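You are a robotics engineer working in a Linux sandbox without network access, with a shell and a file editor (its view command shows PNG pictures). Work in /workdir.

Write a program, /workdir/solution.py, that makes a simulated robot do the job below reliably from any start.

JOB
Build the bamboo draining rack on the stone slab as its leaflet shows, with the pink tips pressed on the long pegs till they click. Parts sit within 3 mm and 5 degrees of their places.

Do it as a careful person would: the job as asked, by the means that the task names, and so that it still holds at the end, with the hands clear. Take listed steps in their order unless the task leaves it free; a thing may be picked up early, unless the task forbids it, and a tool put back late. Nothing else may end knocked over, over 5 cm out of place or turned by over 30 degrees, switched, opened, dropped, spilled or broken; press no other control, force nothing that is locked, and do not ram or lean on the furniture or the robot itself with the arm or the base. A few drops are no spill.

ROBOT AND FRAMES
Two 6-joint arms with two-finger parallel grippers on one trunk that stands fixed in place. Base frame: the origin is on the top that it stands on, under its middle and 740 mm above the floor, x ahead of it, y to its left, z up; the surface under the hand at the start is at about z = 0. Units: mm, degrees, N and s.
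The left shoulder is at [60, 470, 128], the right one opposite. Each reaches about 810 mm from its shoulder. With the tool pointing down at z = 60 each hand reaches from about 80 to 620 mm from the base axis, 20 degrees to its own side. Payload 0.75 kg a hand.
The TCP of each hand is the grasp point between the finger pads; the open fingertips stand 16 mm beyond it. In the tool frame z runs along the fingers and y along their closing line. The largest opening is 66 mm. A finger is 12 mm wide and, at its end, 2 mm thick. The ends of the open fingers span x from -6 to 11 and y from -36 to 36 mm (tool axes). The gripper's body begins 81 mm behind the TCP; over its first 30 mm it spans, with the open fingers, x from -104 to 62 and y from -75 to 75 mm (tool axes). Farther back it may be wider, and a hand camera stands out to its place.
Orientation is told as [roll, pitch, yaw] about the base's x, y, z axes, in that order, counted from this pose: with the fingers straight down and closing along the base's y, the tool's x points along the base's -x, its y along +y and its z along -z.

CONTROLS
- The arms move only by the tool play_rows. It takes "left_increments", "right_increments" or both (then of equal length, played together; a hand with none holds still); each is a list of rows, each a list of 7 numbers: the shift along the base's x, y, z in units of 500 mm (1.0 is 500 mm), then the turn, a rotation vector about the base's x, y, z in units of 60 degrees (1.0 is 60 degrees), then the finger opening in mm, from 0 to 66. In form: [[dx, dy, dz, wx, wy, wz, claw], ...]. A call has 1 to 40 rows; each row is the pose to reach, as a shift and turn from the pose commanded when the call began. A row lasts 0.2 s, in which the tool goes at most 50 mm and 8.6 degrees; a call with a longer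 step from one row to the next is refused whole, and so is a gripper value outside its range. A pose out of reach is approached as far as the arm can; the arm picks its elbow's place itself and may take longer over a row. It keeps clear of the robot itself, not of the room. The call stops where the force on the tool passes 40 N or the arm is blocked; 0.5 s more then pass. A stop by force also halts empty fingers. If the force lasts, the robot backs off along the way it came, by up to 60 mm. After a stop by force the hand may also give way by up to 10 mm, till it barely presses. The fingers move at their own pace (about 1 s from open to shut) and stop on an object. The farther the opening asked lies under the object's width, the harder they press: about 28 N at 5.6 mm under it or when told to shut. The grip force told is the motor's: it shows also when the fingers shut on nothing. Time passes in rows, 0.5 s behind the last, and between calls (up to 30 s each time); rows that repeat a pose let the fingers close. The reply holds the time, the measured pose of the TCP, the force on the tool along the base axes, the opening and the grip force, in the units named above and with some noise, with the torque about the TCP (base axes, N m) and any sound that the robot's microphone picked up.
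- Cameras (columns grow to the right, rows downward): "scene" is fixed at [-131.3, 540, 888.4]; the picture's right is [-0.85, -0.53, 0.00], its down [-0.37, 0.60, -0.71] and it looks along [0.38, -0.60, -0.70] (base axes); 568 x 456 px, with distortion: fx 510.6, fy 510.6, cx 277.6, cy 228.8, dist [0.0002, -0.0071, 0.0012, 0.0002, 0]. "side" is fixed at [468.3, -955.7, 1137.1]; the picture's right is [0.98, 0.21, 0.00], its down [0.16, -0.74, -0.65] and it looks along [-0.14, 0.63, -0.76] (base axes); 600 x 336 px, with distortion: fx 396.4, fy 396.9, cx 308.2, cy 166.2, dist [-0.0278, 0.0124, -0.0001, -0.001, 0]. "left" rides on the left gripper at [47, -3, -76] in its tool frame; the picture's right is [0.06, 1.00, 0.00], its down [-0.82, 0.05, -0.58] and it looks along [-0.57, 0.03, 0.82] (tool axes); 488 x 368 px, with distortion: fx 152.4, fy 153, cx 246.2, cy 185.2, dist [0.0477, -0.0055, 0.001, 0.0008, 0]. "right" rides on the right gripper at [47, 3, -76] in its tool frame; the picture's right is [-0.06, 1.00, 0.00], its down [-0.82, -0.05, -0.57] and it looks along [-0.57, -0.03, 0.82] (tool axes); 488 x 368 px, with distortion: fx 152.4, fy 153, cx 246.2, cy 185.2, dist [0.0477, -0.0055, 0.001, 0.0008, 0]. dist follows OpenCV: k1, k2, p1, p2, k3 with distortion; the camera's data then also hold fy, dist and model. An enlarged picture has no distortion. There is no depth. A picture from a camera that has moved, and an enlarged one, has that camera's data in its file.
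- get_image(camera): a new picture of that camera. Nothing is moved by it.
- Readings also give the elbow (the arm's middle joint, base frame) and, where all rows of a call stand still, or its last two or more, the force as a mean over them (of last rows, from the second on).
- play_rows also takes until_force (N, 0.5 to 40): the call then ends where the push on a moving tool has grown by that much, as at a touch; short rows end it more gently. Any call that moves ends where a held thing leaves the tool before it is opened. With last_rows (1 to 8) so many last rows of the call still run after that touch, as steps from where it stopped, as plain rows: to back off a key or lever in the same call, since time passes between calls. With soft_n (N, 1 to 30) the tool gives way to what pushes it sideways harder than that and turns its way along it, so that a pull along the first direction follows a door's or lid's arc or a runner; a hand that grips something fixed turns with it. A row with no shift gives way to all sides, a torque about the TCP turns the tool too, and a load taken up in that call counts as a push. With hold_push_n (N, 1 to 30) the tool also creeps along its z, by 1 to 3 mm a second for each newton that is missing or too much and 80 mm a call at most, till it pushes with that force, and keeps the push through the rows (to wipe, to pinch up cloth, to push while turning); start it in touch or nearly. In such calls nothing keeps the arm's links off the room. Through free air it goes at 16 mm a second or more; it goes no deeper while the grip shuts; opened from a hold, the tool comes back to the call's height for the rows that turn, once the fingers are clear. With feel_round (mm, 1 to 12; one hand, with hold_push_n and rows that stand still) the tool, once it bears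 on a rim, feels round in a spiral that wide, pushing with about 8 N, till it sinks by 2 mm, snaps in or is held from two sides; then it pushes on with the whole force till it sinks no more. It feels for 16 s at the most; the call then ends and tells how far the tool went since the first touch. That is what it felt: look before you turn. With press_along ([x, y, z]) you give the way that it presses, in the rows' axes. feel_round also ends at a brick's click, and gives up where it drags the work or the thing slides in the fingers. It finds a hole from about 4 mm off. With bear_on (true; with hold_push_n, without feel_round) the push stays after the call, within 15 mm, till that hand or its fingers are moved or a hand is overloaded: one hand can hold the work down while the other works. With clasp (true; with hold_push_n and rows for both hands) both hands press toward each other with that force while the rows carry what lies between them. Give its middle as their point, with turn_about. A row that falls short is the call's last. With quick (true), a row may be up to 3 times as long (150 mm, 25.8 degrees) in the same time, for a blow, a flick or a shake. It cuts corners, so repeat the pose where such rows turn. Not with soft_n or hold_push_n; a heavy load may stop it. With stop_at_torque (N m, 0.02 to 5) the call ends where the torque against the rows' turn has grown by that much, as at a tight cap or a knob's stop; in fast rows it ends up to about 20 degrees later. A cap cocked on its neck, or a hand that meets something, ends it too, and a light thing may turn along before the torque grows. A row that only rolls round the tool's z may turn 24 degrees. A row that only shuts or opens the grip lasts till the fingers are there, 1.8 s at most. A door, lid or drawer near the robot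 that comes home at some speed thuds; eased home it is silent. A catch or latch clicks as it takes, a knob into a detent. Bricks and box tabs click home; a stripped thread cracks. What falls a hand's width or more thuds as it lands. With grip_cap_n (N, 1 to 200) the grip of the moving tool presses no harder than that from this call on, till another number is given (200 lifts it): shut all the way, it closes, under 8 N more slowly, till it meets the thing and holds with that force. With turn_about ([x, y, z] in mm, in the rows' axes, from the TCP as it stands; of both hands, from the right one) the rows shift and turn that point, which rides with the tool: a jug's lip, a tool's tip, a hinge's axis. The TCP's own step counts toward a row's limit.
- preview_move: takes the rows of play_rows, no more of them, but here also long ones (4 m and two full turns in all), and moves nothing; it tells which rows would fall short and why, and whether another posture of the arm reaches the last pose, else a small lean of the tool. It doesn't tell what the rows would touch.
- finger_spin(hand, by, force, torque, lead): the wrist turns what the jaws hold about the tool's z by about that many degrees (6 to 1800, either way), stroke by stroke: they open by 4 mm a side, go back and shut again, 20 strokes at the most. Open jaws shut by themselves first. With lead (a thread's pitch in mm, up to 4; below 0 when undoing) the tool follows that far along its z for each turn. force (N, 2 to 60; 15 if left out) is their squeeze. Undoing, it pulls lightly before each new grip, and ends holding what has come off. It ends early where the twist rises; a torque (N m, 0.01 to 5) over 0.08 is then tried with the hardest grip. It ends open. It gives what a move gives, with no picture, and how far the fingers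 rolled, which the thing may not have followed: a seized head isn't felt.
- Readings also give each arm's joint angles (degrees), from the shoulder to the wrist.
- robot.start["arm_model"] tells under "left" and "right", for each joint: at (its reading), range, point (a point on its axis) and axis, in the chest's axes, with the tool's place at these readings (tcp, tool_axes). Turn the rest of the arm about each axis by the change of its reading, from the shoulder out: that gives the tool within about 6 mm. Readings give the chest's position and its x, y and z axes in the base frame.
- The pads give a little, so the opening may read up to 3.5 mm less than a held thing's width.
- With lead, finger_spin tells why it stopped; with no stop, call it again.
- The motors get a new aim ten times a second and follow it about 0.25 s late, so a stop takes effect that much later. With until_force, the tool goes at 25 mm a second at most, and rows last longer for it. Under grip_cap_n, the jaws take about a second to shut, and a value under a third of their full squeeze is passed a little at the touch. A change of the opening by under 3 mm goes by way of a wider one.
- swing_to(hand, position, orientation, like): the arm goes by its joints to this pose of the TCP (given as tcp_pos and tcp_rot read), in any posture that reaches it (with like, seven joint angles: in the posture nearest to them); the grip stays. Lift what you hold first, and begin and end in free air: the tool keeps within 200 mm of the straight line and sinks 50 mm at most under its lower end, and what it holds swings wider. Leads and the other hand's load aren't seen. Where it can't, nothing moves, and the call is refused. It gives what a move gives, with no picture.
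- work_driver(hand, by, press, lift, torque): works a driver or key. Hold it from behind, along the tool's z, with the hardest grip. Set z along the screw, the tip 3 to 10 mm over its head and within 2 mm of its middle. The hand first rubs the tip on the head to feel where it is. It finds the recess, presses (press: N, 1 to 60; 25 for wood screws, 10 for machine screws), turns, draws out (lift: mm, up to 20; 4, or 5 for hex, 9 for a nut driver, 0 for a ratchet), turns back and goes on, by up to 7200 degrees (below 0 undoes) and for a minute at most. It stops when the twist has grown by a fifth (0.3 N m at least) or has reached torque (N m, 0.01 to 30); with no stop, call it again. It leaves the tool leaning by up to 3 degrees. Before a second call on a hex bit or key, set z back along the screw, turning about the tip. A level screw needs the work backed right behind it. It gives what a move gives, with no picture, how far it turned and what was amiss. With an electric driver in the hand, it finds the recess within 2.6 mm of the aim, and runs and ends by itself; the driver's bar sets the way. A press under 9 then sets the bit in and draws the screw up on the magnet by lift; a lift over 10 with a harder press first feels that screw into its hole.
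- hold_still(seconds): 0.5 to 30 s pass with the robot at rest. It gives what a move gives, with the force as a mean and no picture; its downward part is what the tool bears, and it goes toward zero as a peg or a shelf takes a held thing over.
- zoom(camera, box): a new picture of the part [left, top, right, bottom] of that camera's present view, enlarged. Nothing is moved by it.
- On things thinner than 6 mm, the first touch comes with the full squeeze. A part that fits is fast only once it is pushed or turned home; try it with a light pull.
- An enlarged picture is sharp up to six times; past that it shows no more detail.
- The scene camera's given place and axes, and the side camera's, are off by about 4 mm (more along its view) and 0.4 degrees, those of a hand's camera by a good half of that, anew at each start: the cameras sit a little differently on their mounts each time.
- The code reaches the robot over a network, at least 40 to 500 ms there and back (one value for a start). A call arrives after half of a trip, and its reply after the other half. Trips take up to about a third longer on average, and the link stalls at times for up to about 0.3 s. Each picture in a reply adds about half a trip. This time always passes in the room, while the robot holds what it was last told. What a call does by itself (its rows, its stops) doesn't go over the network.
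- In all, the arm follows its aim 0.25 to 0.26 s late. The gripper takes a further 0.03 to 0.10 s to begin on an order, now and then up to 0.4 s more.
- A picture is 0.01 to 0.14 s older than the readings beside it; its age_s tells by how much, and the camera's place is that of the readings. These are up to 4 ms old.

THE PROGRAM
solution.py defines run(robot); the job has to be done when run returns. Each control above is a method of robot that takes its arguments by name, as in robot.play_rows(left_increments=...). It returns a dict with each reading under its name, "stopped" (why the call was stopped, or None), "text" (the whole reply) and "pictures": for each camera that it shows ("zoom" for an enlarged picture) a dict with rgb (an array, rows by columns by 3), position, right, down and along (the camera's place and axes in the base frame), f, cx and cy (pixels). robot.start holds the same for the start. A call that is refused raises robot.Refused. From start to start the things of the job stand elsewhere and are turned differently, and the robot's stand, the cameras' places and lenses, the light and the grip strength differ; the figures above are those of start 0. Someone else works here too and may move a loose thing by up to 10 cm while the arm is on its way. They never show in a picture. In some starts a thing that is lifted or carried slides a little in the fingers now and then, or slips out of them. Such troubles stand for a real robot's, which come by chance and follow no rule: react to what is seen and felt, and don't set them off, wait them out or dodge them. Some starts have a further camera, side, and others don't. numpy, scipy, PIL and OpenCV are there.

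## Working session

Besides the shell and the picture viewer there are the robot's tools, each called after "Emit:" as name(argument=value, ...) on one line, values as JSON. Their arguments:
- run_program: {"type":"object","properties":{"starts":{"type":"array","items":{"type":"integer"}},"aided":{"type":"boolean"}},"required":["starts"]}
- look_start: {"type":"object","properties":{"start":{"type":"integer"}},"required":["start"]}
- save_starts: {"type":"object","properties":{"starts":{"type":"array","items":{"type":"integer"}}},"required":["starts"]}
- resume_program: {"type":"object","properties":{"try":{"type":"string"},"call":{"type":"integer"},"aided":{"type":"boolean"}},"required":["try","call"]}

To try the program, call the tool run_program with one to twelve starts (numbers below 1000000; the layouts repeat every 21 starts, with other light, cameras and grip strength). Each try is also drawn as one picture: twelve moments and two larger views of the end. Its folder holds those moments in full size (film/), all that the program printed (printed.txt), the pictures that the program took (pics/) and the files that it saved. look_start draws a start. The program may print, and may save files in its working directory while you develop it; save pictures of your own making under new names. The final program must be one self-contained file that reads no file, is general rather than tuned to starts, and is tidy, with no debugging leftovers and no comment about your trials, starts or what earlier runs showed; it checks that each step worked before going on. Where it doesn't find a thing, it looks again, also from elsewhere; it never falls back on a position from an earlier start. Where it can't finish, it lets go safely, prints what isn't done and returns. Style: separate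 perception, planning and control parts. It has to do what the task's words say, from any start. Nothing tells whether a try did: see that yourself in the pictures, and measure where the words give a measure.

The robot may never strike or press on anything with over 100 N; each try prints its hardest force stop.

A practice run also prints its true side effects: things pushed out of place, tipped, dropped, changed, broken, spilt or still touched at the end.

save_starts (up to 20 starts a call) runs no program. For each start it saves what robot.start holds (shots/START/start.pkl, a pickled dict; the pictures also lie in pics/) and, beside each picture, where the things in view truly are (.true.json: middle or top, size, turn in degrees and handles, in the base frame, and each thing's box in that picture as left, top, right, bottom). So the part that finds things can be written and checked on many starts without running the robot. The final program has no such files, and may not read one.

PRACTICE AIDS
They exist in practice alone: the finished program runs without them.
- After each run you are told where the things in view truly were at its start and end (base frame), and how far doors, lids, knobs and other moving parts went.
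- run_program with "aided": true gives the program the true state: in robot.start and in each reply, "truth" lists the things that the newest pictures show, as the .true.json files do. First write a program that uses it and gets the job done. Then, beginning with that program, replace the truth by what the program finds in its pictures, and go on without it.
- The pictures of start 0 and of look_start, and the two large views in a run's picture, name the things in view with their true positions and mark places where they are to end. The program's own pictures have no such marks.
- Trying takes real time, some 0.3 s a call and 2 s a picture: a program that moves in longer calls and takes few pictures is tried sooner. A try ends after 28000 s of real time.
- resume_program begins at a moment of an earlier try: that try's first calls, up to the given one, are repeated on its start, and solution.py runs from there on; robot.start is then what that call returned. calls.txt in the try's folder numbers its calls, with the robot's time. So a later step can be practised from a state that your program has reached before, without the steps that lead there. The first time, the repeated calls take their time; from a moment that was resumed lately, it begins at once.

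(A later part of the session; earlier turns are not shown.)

View /tmp/m.png

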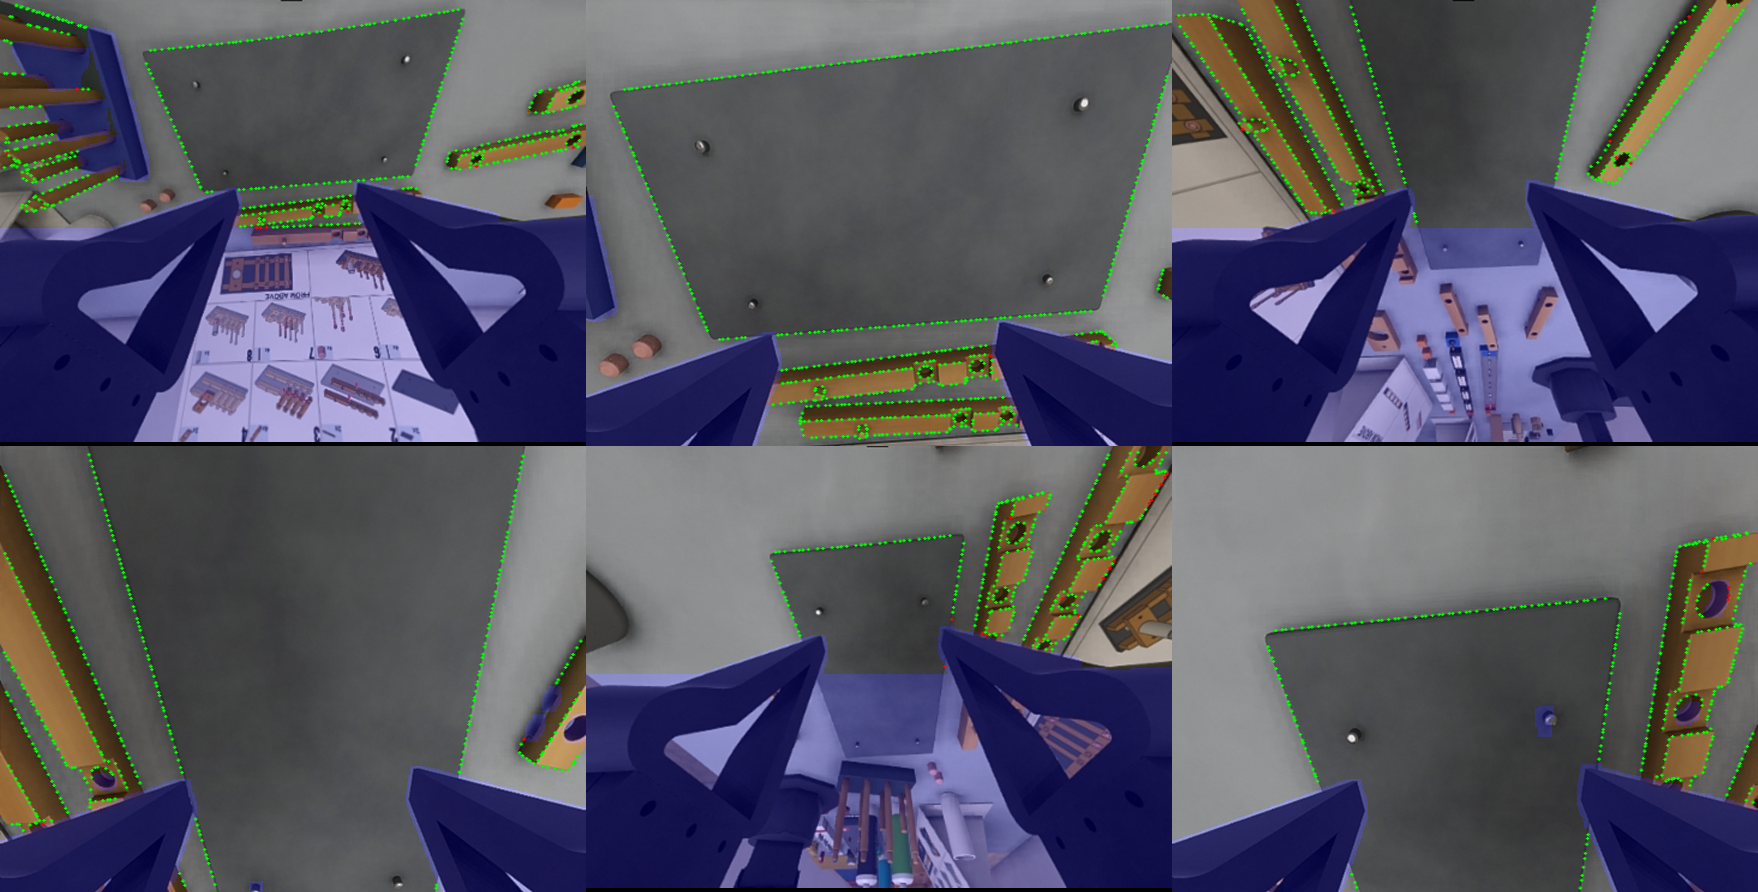

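```bash
cd /workdir; ls; ls src dev runs; wc src/*.py
```

```text
dev
pics
runs
shots
solution.py
src
start0
dev:
P.json
base.py
e1.py
e2.py
e3.py
e4.py
errs.py
geo.py
geofit.py
lib.py
mont.py
pshapes.py
rect.py

runs:
002_start0
003_start0
004_start12
004_start13
004_start17
005_start0
005_start13
005_start16
006_start12

src:
00_math.py
10_shapes.py
20_edges.py
30_chain.py
40_belief.py
   87   281  2241 src/00_math.py
  236  1525 11563 src/10_shapes.py
  167  1156  9609 src/20_edges.py
   58   377  3098 src/30_chain.py
  193  1047  9421 src/40_belief.py
  741  4386 35932 total
```

```bash
cd /workdir; cat src/00_math.py src/10_shapes.py src/20_edges.py
```

```text
"""Builds the bamboo draining rack on its slab with two soft arms and their hand cameras.

Perception fits edge models of the parts to the pictures and keeps all poses, with each arm's
calibration, in one Kalman filter. Planning picks clear, reachable grasps. Control closes the
loop over the joints' friction and feels the parts home. Units are mm, radians and N.
"""
import cv2
import numpy as np
from scipy.spatial.transform import Rotation

cv2.setNumThreads(1)

DEG = np.pi / 180
UP = np.array([0.0, 0.0, 1.0])
TOOL_DOWN = np.diag([-1.0, 1.0, -1.0])


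# ======================================================================== poses

def unit(v):
    return v / np.maximum(np.linalg.norm(v, axis=-1, keepdims=True), 1e-9)


def wrap(angle):
    return (angle + np.pi) % (2 * np.pi) - np.pi


def skew(v):
    return np.array([[0, -v[2], v[1]], [v[2], 0, -v[0]], [-v[1], v[0], 0]])


def turn(rotvec):
    return cv2.Rodrigues(np.asarray(rotvec, float).reshape(3, 1))[0]


def turn_of(matrix):
    return Rotation.from_matrix(matrix).as_rotvec()


def pose(position=(0, 0, 0), rotation=None):
    result = np.eye(4)
    result[:3, 3] = position
    if rotation is not None:
        result[:3, :3] = rotation
    return result


def flat(x, y, z=0.0, yaw=0.0):
    return pose((x, y, z), turn(UP * yaw))


def yaw_of(frame):
    return np.arctan2(frame[1, 0], frame[0, 0])


def tilt_of(frame):
    return np.arccos(np.clip(frame[2, 2], -1, 1))


def inverse(frame):
    return pose(-frame[:3, :3].T @ frame[:3, 3], frame[:3, :3].T)


def from_twist(twist):
    return pose(twist[:3], turn(twist[3:]))


def to_twist(frame):
    return np.r_[frame[:3, 3], turn_of(frame[:3, :3])]


def carry(frame, points):
    return np.asarray(points, float) @ frame[:3, :3].T + frame[:3, 3]


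def adjoint(frame):
    """Maps a small motion in the frame's own axes to one about the base's origin."""
    result = np.zeros((6, 6))
    result[:3, :3] = result[3:, 3:] = frame[:3, :3]
    result[:3, 3:] = skew(frame[:3, 3]) @ frame[:3, :3]
    return result


def spread(shift, angle):
    """Six standard deviations from those of the shift (mm) and of the turn (degrees)."""
    return np.r_[np.broadcast_to(shift, 3), np.broadcast_to(angle, 3) * DEG]


# ======================================================================== perception: shapes

def tone(rgb):
    """Brightness and two hues on a log scale, so that exposure and colour cast only shift them."""
    logs = np.log(np.asarray(rgb, np.float32) + 10)
    return logs @ np.array([[1 / 6, 1, -0.7], [1 / 6, 0, 1.4], [1 / 6, -1, -0.7]], np.float32)


TABLE, STONE, BAMBOO, PINK, WHITE, GREEN, STEEL = range(7)
TONES = tone([(150, 152, 155), (88, 90, 94), (205, 152, 85), (210, 145, 140), (215, 212, 208),
              (58, 68, 64), (150, 150, 150)])


class Shape:
    """A rigid part as boxes and upright cones, with points along the edges that it can show."""

    STEP = 1.5

    def __init__(self, material):
        self.material = material
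        self.boxes, self.cones, self.holes, self.rows = [], [], [], []

    def add_box(self, low, high):
        self.boxes.append((low, high))

    def add_point(self, corner, along, face, other, fillet):
        """A point of the edge, rounded by the fillet, between two faces with the given normals."""
        face, other = np.array(face, float), np.array(other, float)
        self.rows.append(np.r_[corner - fillet * (face + other) / (1 + face @ other), along, face, other, fillet, 0])

    def add_line(self, start, end, face, other, fillet, margin=1.0):
        start, end = np.array(start, float), np.array(end, float)
        along = unit(end - start)
        for s in np.arange(margin + self.STEP / 2, np.linalg.norm(end - start) - margin, self.STEP):
            self.add_point(start + s * along, along, face, other, fillet)

    def add_ring(self, x, y, z, radius, face=(0, 1), other=(0, 1), fillet=0.0):
        """A circular edge; the normals of its faces are given as (outward, upward)."""
        count = int(max(12, 2 * np.pi * radius / self.STEP))
        for angle in np.arange(count) * 2 * np.pi / count:
            out = np.array([np.cos(angle), np.sin(angle), 0])
            self.add_point(out * radius + (x, y, z), np.cross(UP, out), out * face[0] + UP * face[1],
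                           out * other[0] + UP * other[1], fillet)

    def add_hole(self, x, y, z, radius, through=1e4):
        self.holes.append((x, y, z, radius, through))
        self.add_ring(x, y, z, radius)

    def add_turned(self, x, y, profile, material=None):
        """A turned solid from its profile of (radius, height, fillet), bottom first."""
        normals = [(0, -1)]
        for (r0, z0, f0), (r1, z1, f1) in zip(profile, profile[1:]):
            normals.append(unit(np.array([z1 - z0, r0 - r1], float)))
            if z1 > z0:
                self.cones.append((x, y, r0, z0, r1, z1, self.material if material is None else material))
            if z1 > z0 and r0 == r1:
                for z in np.arange(z0 + f0 + self.STEP / 2, z1 - f1, self.STEP):
                    self.rows += [np.r_[x, y, z, UP, np.zeros(6), r0, side] for side in (-1, 1)]
        for (radius, z, fillet), face, other in zip(profile, normals, normals[1:] + [(0, 1)]):
            self.add_ring(x, y, z, radius, face, other, fillet)

    def add_prism(self, outline, half_width, fillet):
        """The edges of an anticlockwise outline in x and z, drawn out along y."""
        corners = np.array([(x, 0, z) for x, z in outline], float)
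        across = np.array([0.0, 1.0, 0.0])
        for before, here, after in zip(np.roll(corners, 1, 0), corners, np.roll(corners, -1, 0)):
            face, last = unit(np.cross(across, after - here)), unit(np.cross(across, here - before))
            for side in (-across, across):
                self.add_line(here + side * half_width, after + side * half_width, face, side, fillet)
            if last @ (after - here) < 0:
                self.add_line(here - across * half_width, here + across * half_width, face, last, fillet)

    def add_block(self, half_length, half_width, height, fillet):
        self.add_box((-half_length, -half_width, 0), (half_length, half_width, height))
        self.add_prism([(-half_length, 0), (half_length, 0), (half_length, height), (-half_length, height)],
                       half_width, fillet)

    def finish(self):
        self.rows = np.array(self.rows)
        self.rank = (np.arange(len(self.rows)) * 0.381966) % 1
        self.fillet = np.where(self.rows[:, 13] == 0, self.rows[:, 12], 0)
        self.boxes = np.array(self.boxes, float).reshape(-1, 2, 3)
        corners = [c for box in self.boxes for c in box]
        for x, y, r0, z0, r1, z1, _ in self.cones:
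            corners += [(x - max(r0, r1), y - max(r0, r1), z0), (x + max(r0, r1), y + max(r0, r1), z1)]
        self.low, self.high = np.min(corners, 0), np.max(corners, 0)
        self.middle = (self.low + self.high) / 2
        return self

    def edges(self, eye):
        """Edge points and their tangents as seen from the eye, all in the part's own frame."""
        centre, along, face, other = (self.rows[:, i:i + 3] for i in (0, 3, 6, 9))
        radius, side = self.rows[:, 12:13], self.rows[:, 13:14]
        sight = eye - centre
        normal, outward = unit(np.cross(along, sight)), unit(face + other)
        normal *= np.where(side != 0, side, np.sign(np.sum(normal * outward, 1, keepdims=True)))
        both = (np.sum(face * sight, 1) > 0) & (np.sum(other * sight, 1) > 0)
        normal[both] = outward[both]
        return centre + radius * normal, along

    @staticmethod
    def enter(low, high, eye, rays):
        """Which rays meet a box, at what distance and through the face of which axis."""
        a, b = (low - eye) / rays, (high - eye) / rays
        near, far = np.minimum(a, b), np.maximum(a, b)
        first = np.maximum(np.maximum(near[:, 0], near[:, 1]), near[:, 2])
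        last = np.minimum(np.minimum(far[:, 0], far[:, 1]), far[:, 2])
        return (first < last) & (last > 0), first, near

    def cast(self, eye, rays):
        """For each ray: distance to the first hit, the normal there and the material."""
        depth = np.full(len(rays), np.inf)
        normal = np.zeros((len(rays), 3))
        material = np.full(len(rays), self.material)
        for low, high in self.boxes:
            meets, first, near = self.enter(low, high, eye, rays)
            hit = np.flatnonzero(meets & (first < depth))
            depth[hit], normal[hit] = first[hit], -np.eye(3)[near[hit].argmax(1)] * np.sign(rays[hit])
        for x, y, r0, z0, r1, z1, stuff in self.cones:
            origin = eye - (x, y, z0)
            slope = (r1 - r0) / (z1 - z0)
            base = r0 + slope * origin[2]
            a = rays[:, 0] ** 2 + rays[:, 1] ** 2 - (slope * rays[:, 2]) ** 2
            b = rays[:, :2] @ origin[:2] - base * slope * rays[:, 2]
            square = b * b - a * (origin[:2] @ origin[:2] - base * base)
            wall = (-b - np.sqrt(np.abs(square))) / np.where(np.abs(a) < 1e-12, 1e-12, a)
            height = origin[2] + wall * rays[:, 2]
            hit = (square > 0) & (height > 0) & (height < z1 - z0) & (wall > 0) & (wall < depth)
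            outward = unit(origin[:2] + wall[hit, None] * rays[hit, :2])
            depth[hit], material[hit] = wall[hit], stuff
            normal[hit] = unit(np.c_[outward, np.full(len(outward), -slope)])
            for level, radius, sign in ((z1 - z0, r1, 1), (0, r0, -1)):
                lid = (level - origin[2]) / rays[:, 2]
                inside = np.sum((origin[:2] + lid[:, None] * rays[:, :2]) ** 2, 1) < radius ** 2
                hit = inside & (lid > 0) & (lid < depth)
                depth[hit], normal[hit], material[hit] = lid[hit], UP * sign, stuff
        hit = np.flatnonzero(np.isfinite(depth))
        points = eye + depth[hit, None] * rays[hit]
        for x, y, z, radius, through in self.holes:
            inside = (np.hypot(points[:, 0] - x, points[:, 1] - y) < radius) & (np.abs(points[:, 2] - z) < 0.1)
            normal[hit[inside]] = -UP
            leave = points[inside] - rays[hit[inside]] / rays[hit[inside], 2:] * through
            depth[hit[inside][np.hypot(leave[:, 0] - x, leave[:, 1] - y) < radius]] = np.inf
        return depth, normal, material


SLAB_TOP, PIN_HEIGHT, PIN_X, GAUGE = 14.0, 8.0, 112.5, 50.0
RAIL_HEIGHT, NOTCH_FLOOR, NOTCHES, DOWEL_X, DOWEL_HEIGHT = 24.0, 16.0, (-135.0, -90.0, -45.0, 0.0), 95.0, 13.0
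BAR_HEIGHT, BAR_LAP, PLATE_HEIGHT = 20.0, 6.0, 14.0
LONG_PEG, SHORT_PEG, SPIGOT = 125.0, 80.0, 10.0
HOLDER_TOP, HOLDER_FLOOR, HOLDER_PITCH, HOLDER_ROWS = 26.0, 6.0, 41.0, 22.0
TIP_RADIUS, TIP_HEIGHT = 8.5, 18.5
CUP_RADIUS, CUP_HEIGHT = 21.7, 105.0
EASED = 0.6


def slab_shape():
    shape = Shape(STONE)
    shape.add_box((-160, -80, 4), (160, 80, SLAB_TOP))
    for s in (-1, 1):
        shape.add_line((-160, s * 80, SLAB_TOP), (160, s * 80, SLAB_TOP), UP, (0, s, 0), 2.5, 6)
        shape.add_line((s * 160, -80, SLAB_TOP), (s * 160, 80, SLAB_TOP), UP, (s, 0, 0), 2.5, 6)
        for x in (-PIN_X, PIN_X):
            shape.add_turned(x, s * GAUGE, [(3, SLAB_TOP, 0), (3, SLAB_TOP + PIN_HEIGHT, 1)], STEEL)
    return shape.finish()


def rail_shape():
    shape = Shape(BAMBOO)
    outline, ends = [(-155, 0), (155, 0), (155, RAIL_HEIGHT)], [155]
    for x in NOTCHES[::-1]:
        high, low = x + 10.35, x - 10.35
        outline += [(high, RAIL_HEIGHT), (high, NOTCH_FLOOR), (low, NOTCH_FLOOR), (low, RAIL_HEIGHT)]
        ends += [high, low]
        shape.add_hole(x, 0, NOTCH_FLOOR, 6.5)
    shape.add_prism(outline + [(-155, RAIL_HEIGHT)], 11, EASED)
    shape.add_box((-155, -11, 0), (155, 11, NOTCH_FLOOR))
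    for high, low in np.reshape(ends + [-155], (-1, 2)):
        shape.add_box((low, -11, 0), (high, 11, RAIL_HEIGHT))
    shape.add_turned(DOWEL_X, 0, [(4, RAIL_HEIGHT, 0), (4, RAIL_HEIGHT + DOWEL_HEIGHT, 1.2)])
    return shape.finish()


def bar_shape():
    shape = Shape(BAMBOO)
    outline = [(72, 0), (72, BAR_HEIGHT), (-72, BAR_HEIGHT), (-72, 0)]
    for x in (-GAUGE, GAUGE):
        outline += [(x - 11.5, 0), (x - 11.5, BAR_LAP), (x + 11.5, BAR_LAP), (x + 11.5, 0)]
        shape.add_hole(x, 0, BAR_HEIGHT, 6.5, BAR_HEIGHT - BAR_LAP)
    shape.add_prism(outline, 10, EASED)
    shape.add_box((-72, -10, BAR_LAP), (72, 10, BAR_HEIGHT))
    for low, high in ((-72, -GAUGE - 11.5), (11.5 - GAUGE, GAUGE - 11.5), (GAUGE + 11.5, 72)):
        shape.add_box((low, -10, 0), (high, 10, BAR_LAP))
    return shape.finish()


def plate_shape():
    shape = Shape(BAMBOO)
    shape.add_block(72, 29, PLATE_HEIGHT, EASED)
    for x, radius in ((-GAUGE, 4.6), (0, 22.4), (GAUGE, 4.6)):
        shape.add_hole(x, 0, PLATE_HEIGHT, radius, PLATE_HEIGHT)
    return shape.finish()


def peg_shape(length):
    shape = Shape(BAMBOO)
    neck = length - SPIGOT
    top = [(6, neck, 1.0), (4, neck, 0), (4, length, 1.2)] if length == LONG_PEG else [(6, length, 1.8)]
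    shape.add_turned(0, 0, [(6, 0, 1.8)] + top)
    return shape.finish()


def holder_shape():
    shape = Shape(GREEN)
    shape.add_block(75.5, 37, HOLDER_TOP, 0.0)
    return shape.finish()


def tip_shape():
    shape = Shape(PINK)
    shape.add_turned(0, 0, [(TIP_RADIUS, 0, 0.5), (TIP_RADIUS, TIP_HEIGHT - 4, 0.5), (4.5, TIP_HEIGHT, 0.5)])
    return shape.finish()


def cup_shape():
    shape = Shape(WHITE)
    shape.add_turned(0, 0, [(CUP_RADIUS, 0, 2), (CUP_RADIUS, CUP_HEIGHT, 0.6)])
    shape.add_hole(0, 0, CUP_HEIGHT, 18)
    return shape.finish()


SHAPES = {"slab": slab_shape(), "rail": rail_shape(), "bar": bar_shape(), "plate": plate_shape(),
          "long peg": peg_shape(LONG_PEG), "short peg": peg_shape(SHORT_PEG), "holder": holder_shape(),
          "tip": tip_shape(), "cup": cup_shape()}


# ======================================================================== perception: pictures

STEP_KINDS = unit(np.array([(1, 0, 0), (0.05, 0.97, 0.25), (0, 0.8, -0.6)], np.float32))
STEP_FLOORS = (0.016, 0.07, 0.045)


class Picture:
    """One picture with its lens and with the camera's pose as the robot tells it."""

    def __init__(self, data):
        self.rgb = np.ascontiguousarray(data["rgb"])
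        self.size = np.array(self.rgb.shape[1::-1])
        self.focal = np.array([data["f"], data.get("fy", data["f"])])
        self.centre = np.array([data["cx"], data["cy"]])
        self.dist = np.array(data.get("dist", np.zeros(5)), float)
        axes = np.array([data["right"], data["down"], data["along"]], float).T
        self.told = pose(data["position"], Rotation.from_matrix(axes).as_matrix())
        self.smooth = cv2.GaussianBlur(self.rgb.astype(np.float32), (0, 0), 0.7)
        self.tones = tone(self.smooth)
        self.hidden = np.zeros(self.rgb.shape[:2], np.uint8)
        self.maps = {}

    def project(self, points):
        """Pixels of points given in the camera's axes; those far outside the view stay outside."""
        ratio = points[..., :2] / np.maximum(points[..., 2:], 1e-3)
        x, y = ratio[..., 0], ratio[..., 1]
        k1, k2, p1, p2 = self.dist[:4]
        r2 = np.minimum(x * x + y * y, 5.0)
        gain, xy = 1 + k1 * r2 + k2 * r2 * r2, np.clip(x * y, -5, 5)
        bent = np.stack([x * gain + 2 * p1 * xy + p2 * (r2 + 2 * np.minimum(x * x, 5)),
                         y * gain + 2 * p2 * xy + p1 * (r2 + 2 * np.minimum(y * y, 5))], -1)
        return bent * self.focal + self.centre

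    def rays(self, pixels):
        matrix = np.array([[self.focal[0], 0, self.centre[0]], [0, self.focal[1], self.centre[1]], [0, 0, 1]])
        ratio = cv2.undistortPoints(np.reshape(pixels, (-1, 1, 2)).astype(float), matrix, self.dist)[:, 0]
        return unit(np.c_[ratio, np.ones(len(ratio))])

    def slopes(self, points):
        """Pixels, and how they move with the points (n by 2 by 3)."""
        pixels = self.project(points)
        return pixels, np.stack([(self.project(points + step) - pixels) / 0.01 for step in np.eye(3) * 0.01], -1)

    def shows(self, pixels, border=2):
        inside = np.all((pixels >= border) & (pixels <= self.size - 1 - border), -1)
        index = np.clip(np.rint(pixels), 0, self.size - 1).astype(int)
        return inside & (self.hidden[index[..., 1], index[..., 0]] == 0)

    def distances(self, hue, heading):
        """Pixels to the nearest step of one kind of tone that rises toward one of twelve headings."""
        if hue not in self.maps:
            level = self.tones @ STEP_KINDS[hue]
            rise = [cv2.Sobel(level, cv2.CV_32F, dx, 1 - dx) / 8 for dx in (1, 0)]
            size = np.hypot(*rise)
            ridge = size >= 0.75 * cv2.dilate(size, np.ones((3, 3), np.uint8))
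            self.maps[hue] = np.where((size > STEP_FLOORS[hue]) & ridge, np.arctan2(rise[1], rise[0]), 99)
        if (hue, heading) not in self.maps:
            angle = self.maps[hue]
            step = (angle < 9) & (np.cos(angle - np.float32(heading * 30 * DEG)) > np.cos(27 * DEG))
            self.maps[hue, heading] = cv2.distanceTransform((~step).astype(np.uint8), cv2.DIST_L2, 3)
        return self.maps[hue, heading]

    @staticmethod
    def sample(image, pixels):
        return cv2.remap(image, pixels.astype(np.float32), None, cv2.INTER_LINEAR, borderMode=cv2.BORDER_REPLICATE)


def trace(placed, eye, rays):
    """Casts rays into a list of (shape, pose): distance, index of the thing hit, material and expected tone."""
    depth = np.where(rays[:, 2] < -1e-6, -eye[2] / np.minimum(rays[:, 2], -1e-6), 1e5) + 5
    owner, material, upness = np.full(len(rays), -1), np.full(len(rays), TABLE), np.ones(len(rays))
    for index, (shape, frame) in enumerate(placed):
        origin, local = carry(inverse(frame), eye), rays @ frame[:3, :3] + 1e-12
        near = np.flatnonzero(shape.enter(shape.low, shape.high, origin, local)[0])
        if len(near):
            far, normal, stuff = shape.cast(origin, local[near])
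            first = far < depth[near]
            hit = near[first]
            depth[hit], owner[hit], material[hit] = far[first], index, stuff[first]
            upness[hit] = normal[first] @ frame[2, :3]
    tones = TONES[material].copy()
    tones[:, 0] += 0.22 * (upness - 1)
    return depth, owner, material, tones


class Edges:
    """The edge points that a picture should show of some things, with the change of tone across each."""

    def __init__(self, picture, camera, placed, wanted, spacing=5.0):
        self.picture = picture
        to_camera, eye = inverse(camera), camera[:3, 3]
        parts = [np.zeros((0, 10))]
        for index in wanted:
            shape, frame = placed[index]
            local, along = shape.edges(carry(inverse(frame), eye))
            seen, tangent = carry(to_camera @ frame, local), along @ (to_camera @ frame)[:3, :3].T
            pixels = picture.project(seen)
            step = picture.project(seen + tangent * shape.STEP) - pixels
            share = np.linalg.norm(step, axis=1) / spacing
            keep = picture.shows(pixels, 3) & (seen[:, 2] > 20) & (shape.rank < share)
            length = shape.STEP / np.clip(share, 0.01, 1)
            parts.append(np.c_[np.full(len(local), index), seen, pixels, unit(step), shape.fillet, length][keep])
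        rows = np.vstack(parts)
        owner, seen, tangent, fillet = rows[:, 0].astype(int), rows[:, 1:4], rows[:, 6:8], rows[:, 8]
        normal, slopes = np.c_[-tangent[:, 1], tangent[:, 0]], picture.slopes(seen)[1]
        across = np.einsum("ni,nij->nj", normal, slopes)
        scale, distance = np.linalg.norm(across, axis=1), np.linalg.norm(seen, axis=1)
        gap = np.maximum(0.6, 1.1 / scale) + 0.42 * fillet
        aside = gap[:, None] * unit(across)
        rays = unit(np.vstack([seen - aside, seen + aside])) @ camera[:3, :3].T
        depth, hit, material, tones = (a.reshape(2, len(rows), *a.shape[1:]) for a in trace(placed, eye, rays))
        clear, own = depth > distance - 1 - 2 * gap, (hit == owner) & (depth < distance + 25)
        change = tones[1] - tones[0]
        contrast = np.linalg.norm(change, axis=1)
        outline = material[0] != material[1]
        keep = (np.any(clear, 0) & np.any(own, 0) & np.all(clear | own, 0) & (contrast > 0.12)
                & (outline | np.isin(material[0], (BAMBOO, WHITE, PINK))) & np.all(material != STEEL, 0))
        self.owner, self.pixels, self.scale = owner[keep], rows[keep, 4:6], scale[keep]
        self.normal, self.tangent = normal[keep], tangent[keep]
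        self.contrast, self.change = contrast[keep], unit(change[keep])
        self.points = carry(camera, seen[keep])
        self.slopes = slopes[keep] @ camera[:3, :3].T
        self.noise = np.hypot(0.3, scale * (0.12 + fillet * np.where(outline, 0.08, 0.3)))[keep]
        self.share = np.minimum(rows[keep, 9] / 8, 1)

    def __len__(self):
        return len(self.owner)

    def motion(self):
        """How each point's pixel moves with a small motion of its thing (n by 2 by 6)."""
        return np.concatenate([self.slopes, np.cross(self.points[:, None], self.slopes)], 2)

    def nearness(self, rows, pixels, width):
        """How well trial pixels (trials by points by 2) of the given points lie on steps of their kind."""
        likeness = self.change[rows] @ STEP_KINDS.T
        hue = np.argmax(np.abs(likeness) * (1, 1.3, 1.2), 1)
        rise = self.normal[rows] * np.sign(likeness[np.arange(len(hue)), hue])[:, None]
        heading = np.rint(np.arctan2(rise[:, 1], rise[:, 0]) / (30 * DEG)).astype(int) % 12
        x, y = (np.clip(pixels[..., i] + 0.5, 0, self.picture.size[i] - 1).astype(int) for i in (0, 1))
        far = np.empty(x.shape, np.float32)
        for kind in set(zip(hue, heading)):
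            same = (hue == kind[0]) & (heading == kind[1])
            far[:, same] = self.picture.distances(*kind)[y[:, same], x[:, same]]
        shown = (self.picture.hidden[y, x] == 0) & (x > 0) & (y > 0)
        shown &= (x < self.picture.size[0] - 1) & (y < self.picture.size[1] - 1)
        return np.where(shown, 1 / (1 + (np.minimum(far, 999) / width) ** 2), 0.3)

    def search(self, reach):
        """Looks across each point for steps of the expected kind: their offsets and strengths, best four."""
        offsets = np.arange(-reach - 2, reach + 2.1, 0.5)
        line = self.pixels[:, None] + offsets[:, None] * self.normal[:, None]
        tones, colours = (sum(Picture.sample(image, line + s * self.tangent[:, None]) for s in (-1.2, 0, 1.2)) / 3
                          for image in (self.picture.tones, self.picture.smooth))
        level = np.einsum("nkc,nc->nk", tones, self.change)
        strength = (level[:, 6:] - level[:, :-6]) / self.contrast[:, None]
        peak = (strength[:, 1:-1] >= strength[:, :-2]) & (strength[:, 1:-1] > strength[:, 2:])
        strength = np.where(peak & self.picture.shows(line[:, 4:-4]), strength[:, 1:-1], 0)
        best = np.argsort(-strength, 1)[:, :4]
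        row, at = np.arange(len(self))[:, None], best + 4
        step = colours[row, at + 4] - colours[row, at - 4]
        window = np.einsum("nmkc,nmc->nmk", colours[row[..., None], at[..., None] + np.arange(-4, 5)], step)
        rise = np.maximum(np.diff(window, axis=-1), 0) ** 2 + 1e-9
        fine = (rise * np.arange(-3.5, 4)).sum(-1) / rise.sum(-1)
        strength = strength[row, best]
        return offsets[at] + 0.5 * fine, np.where(strength > 0.22, np.minimum(strength, 0.8), 0)
```

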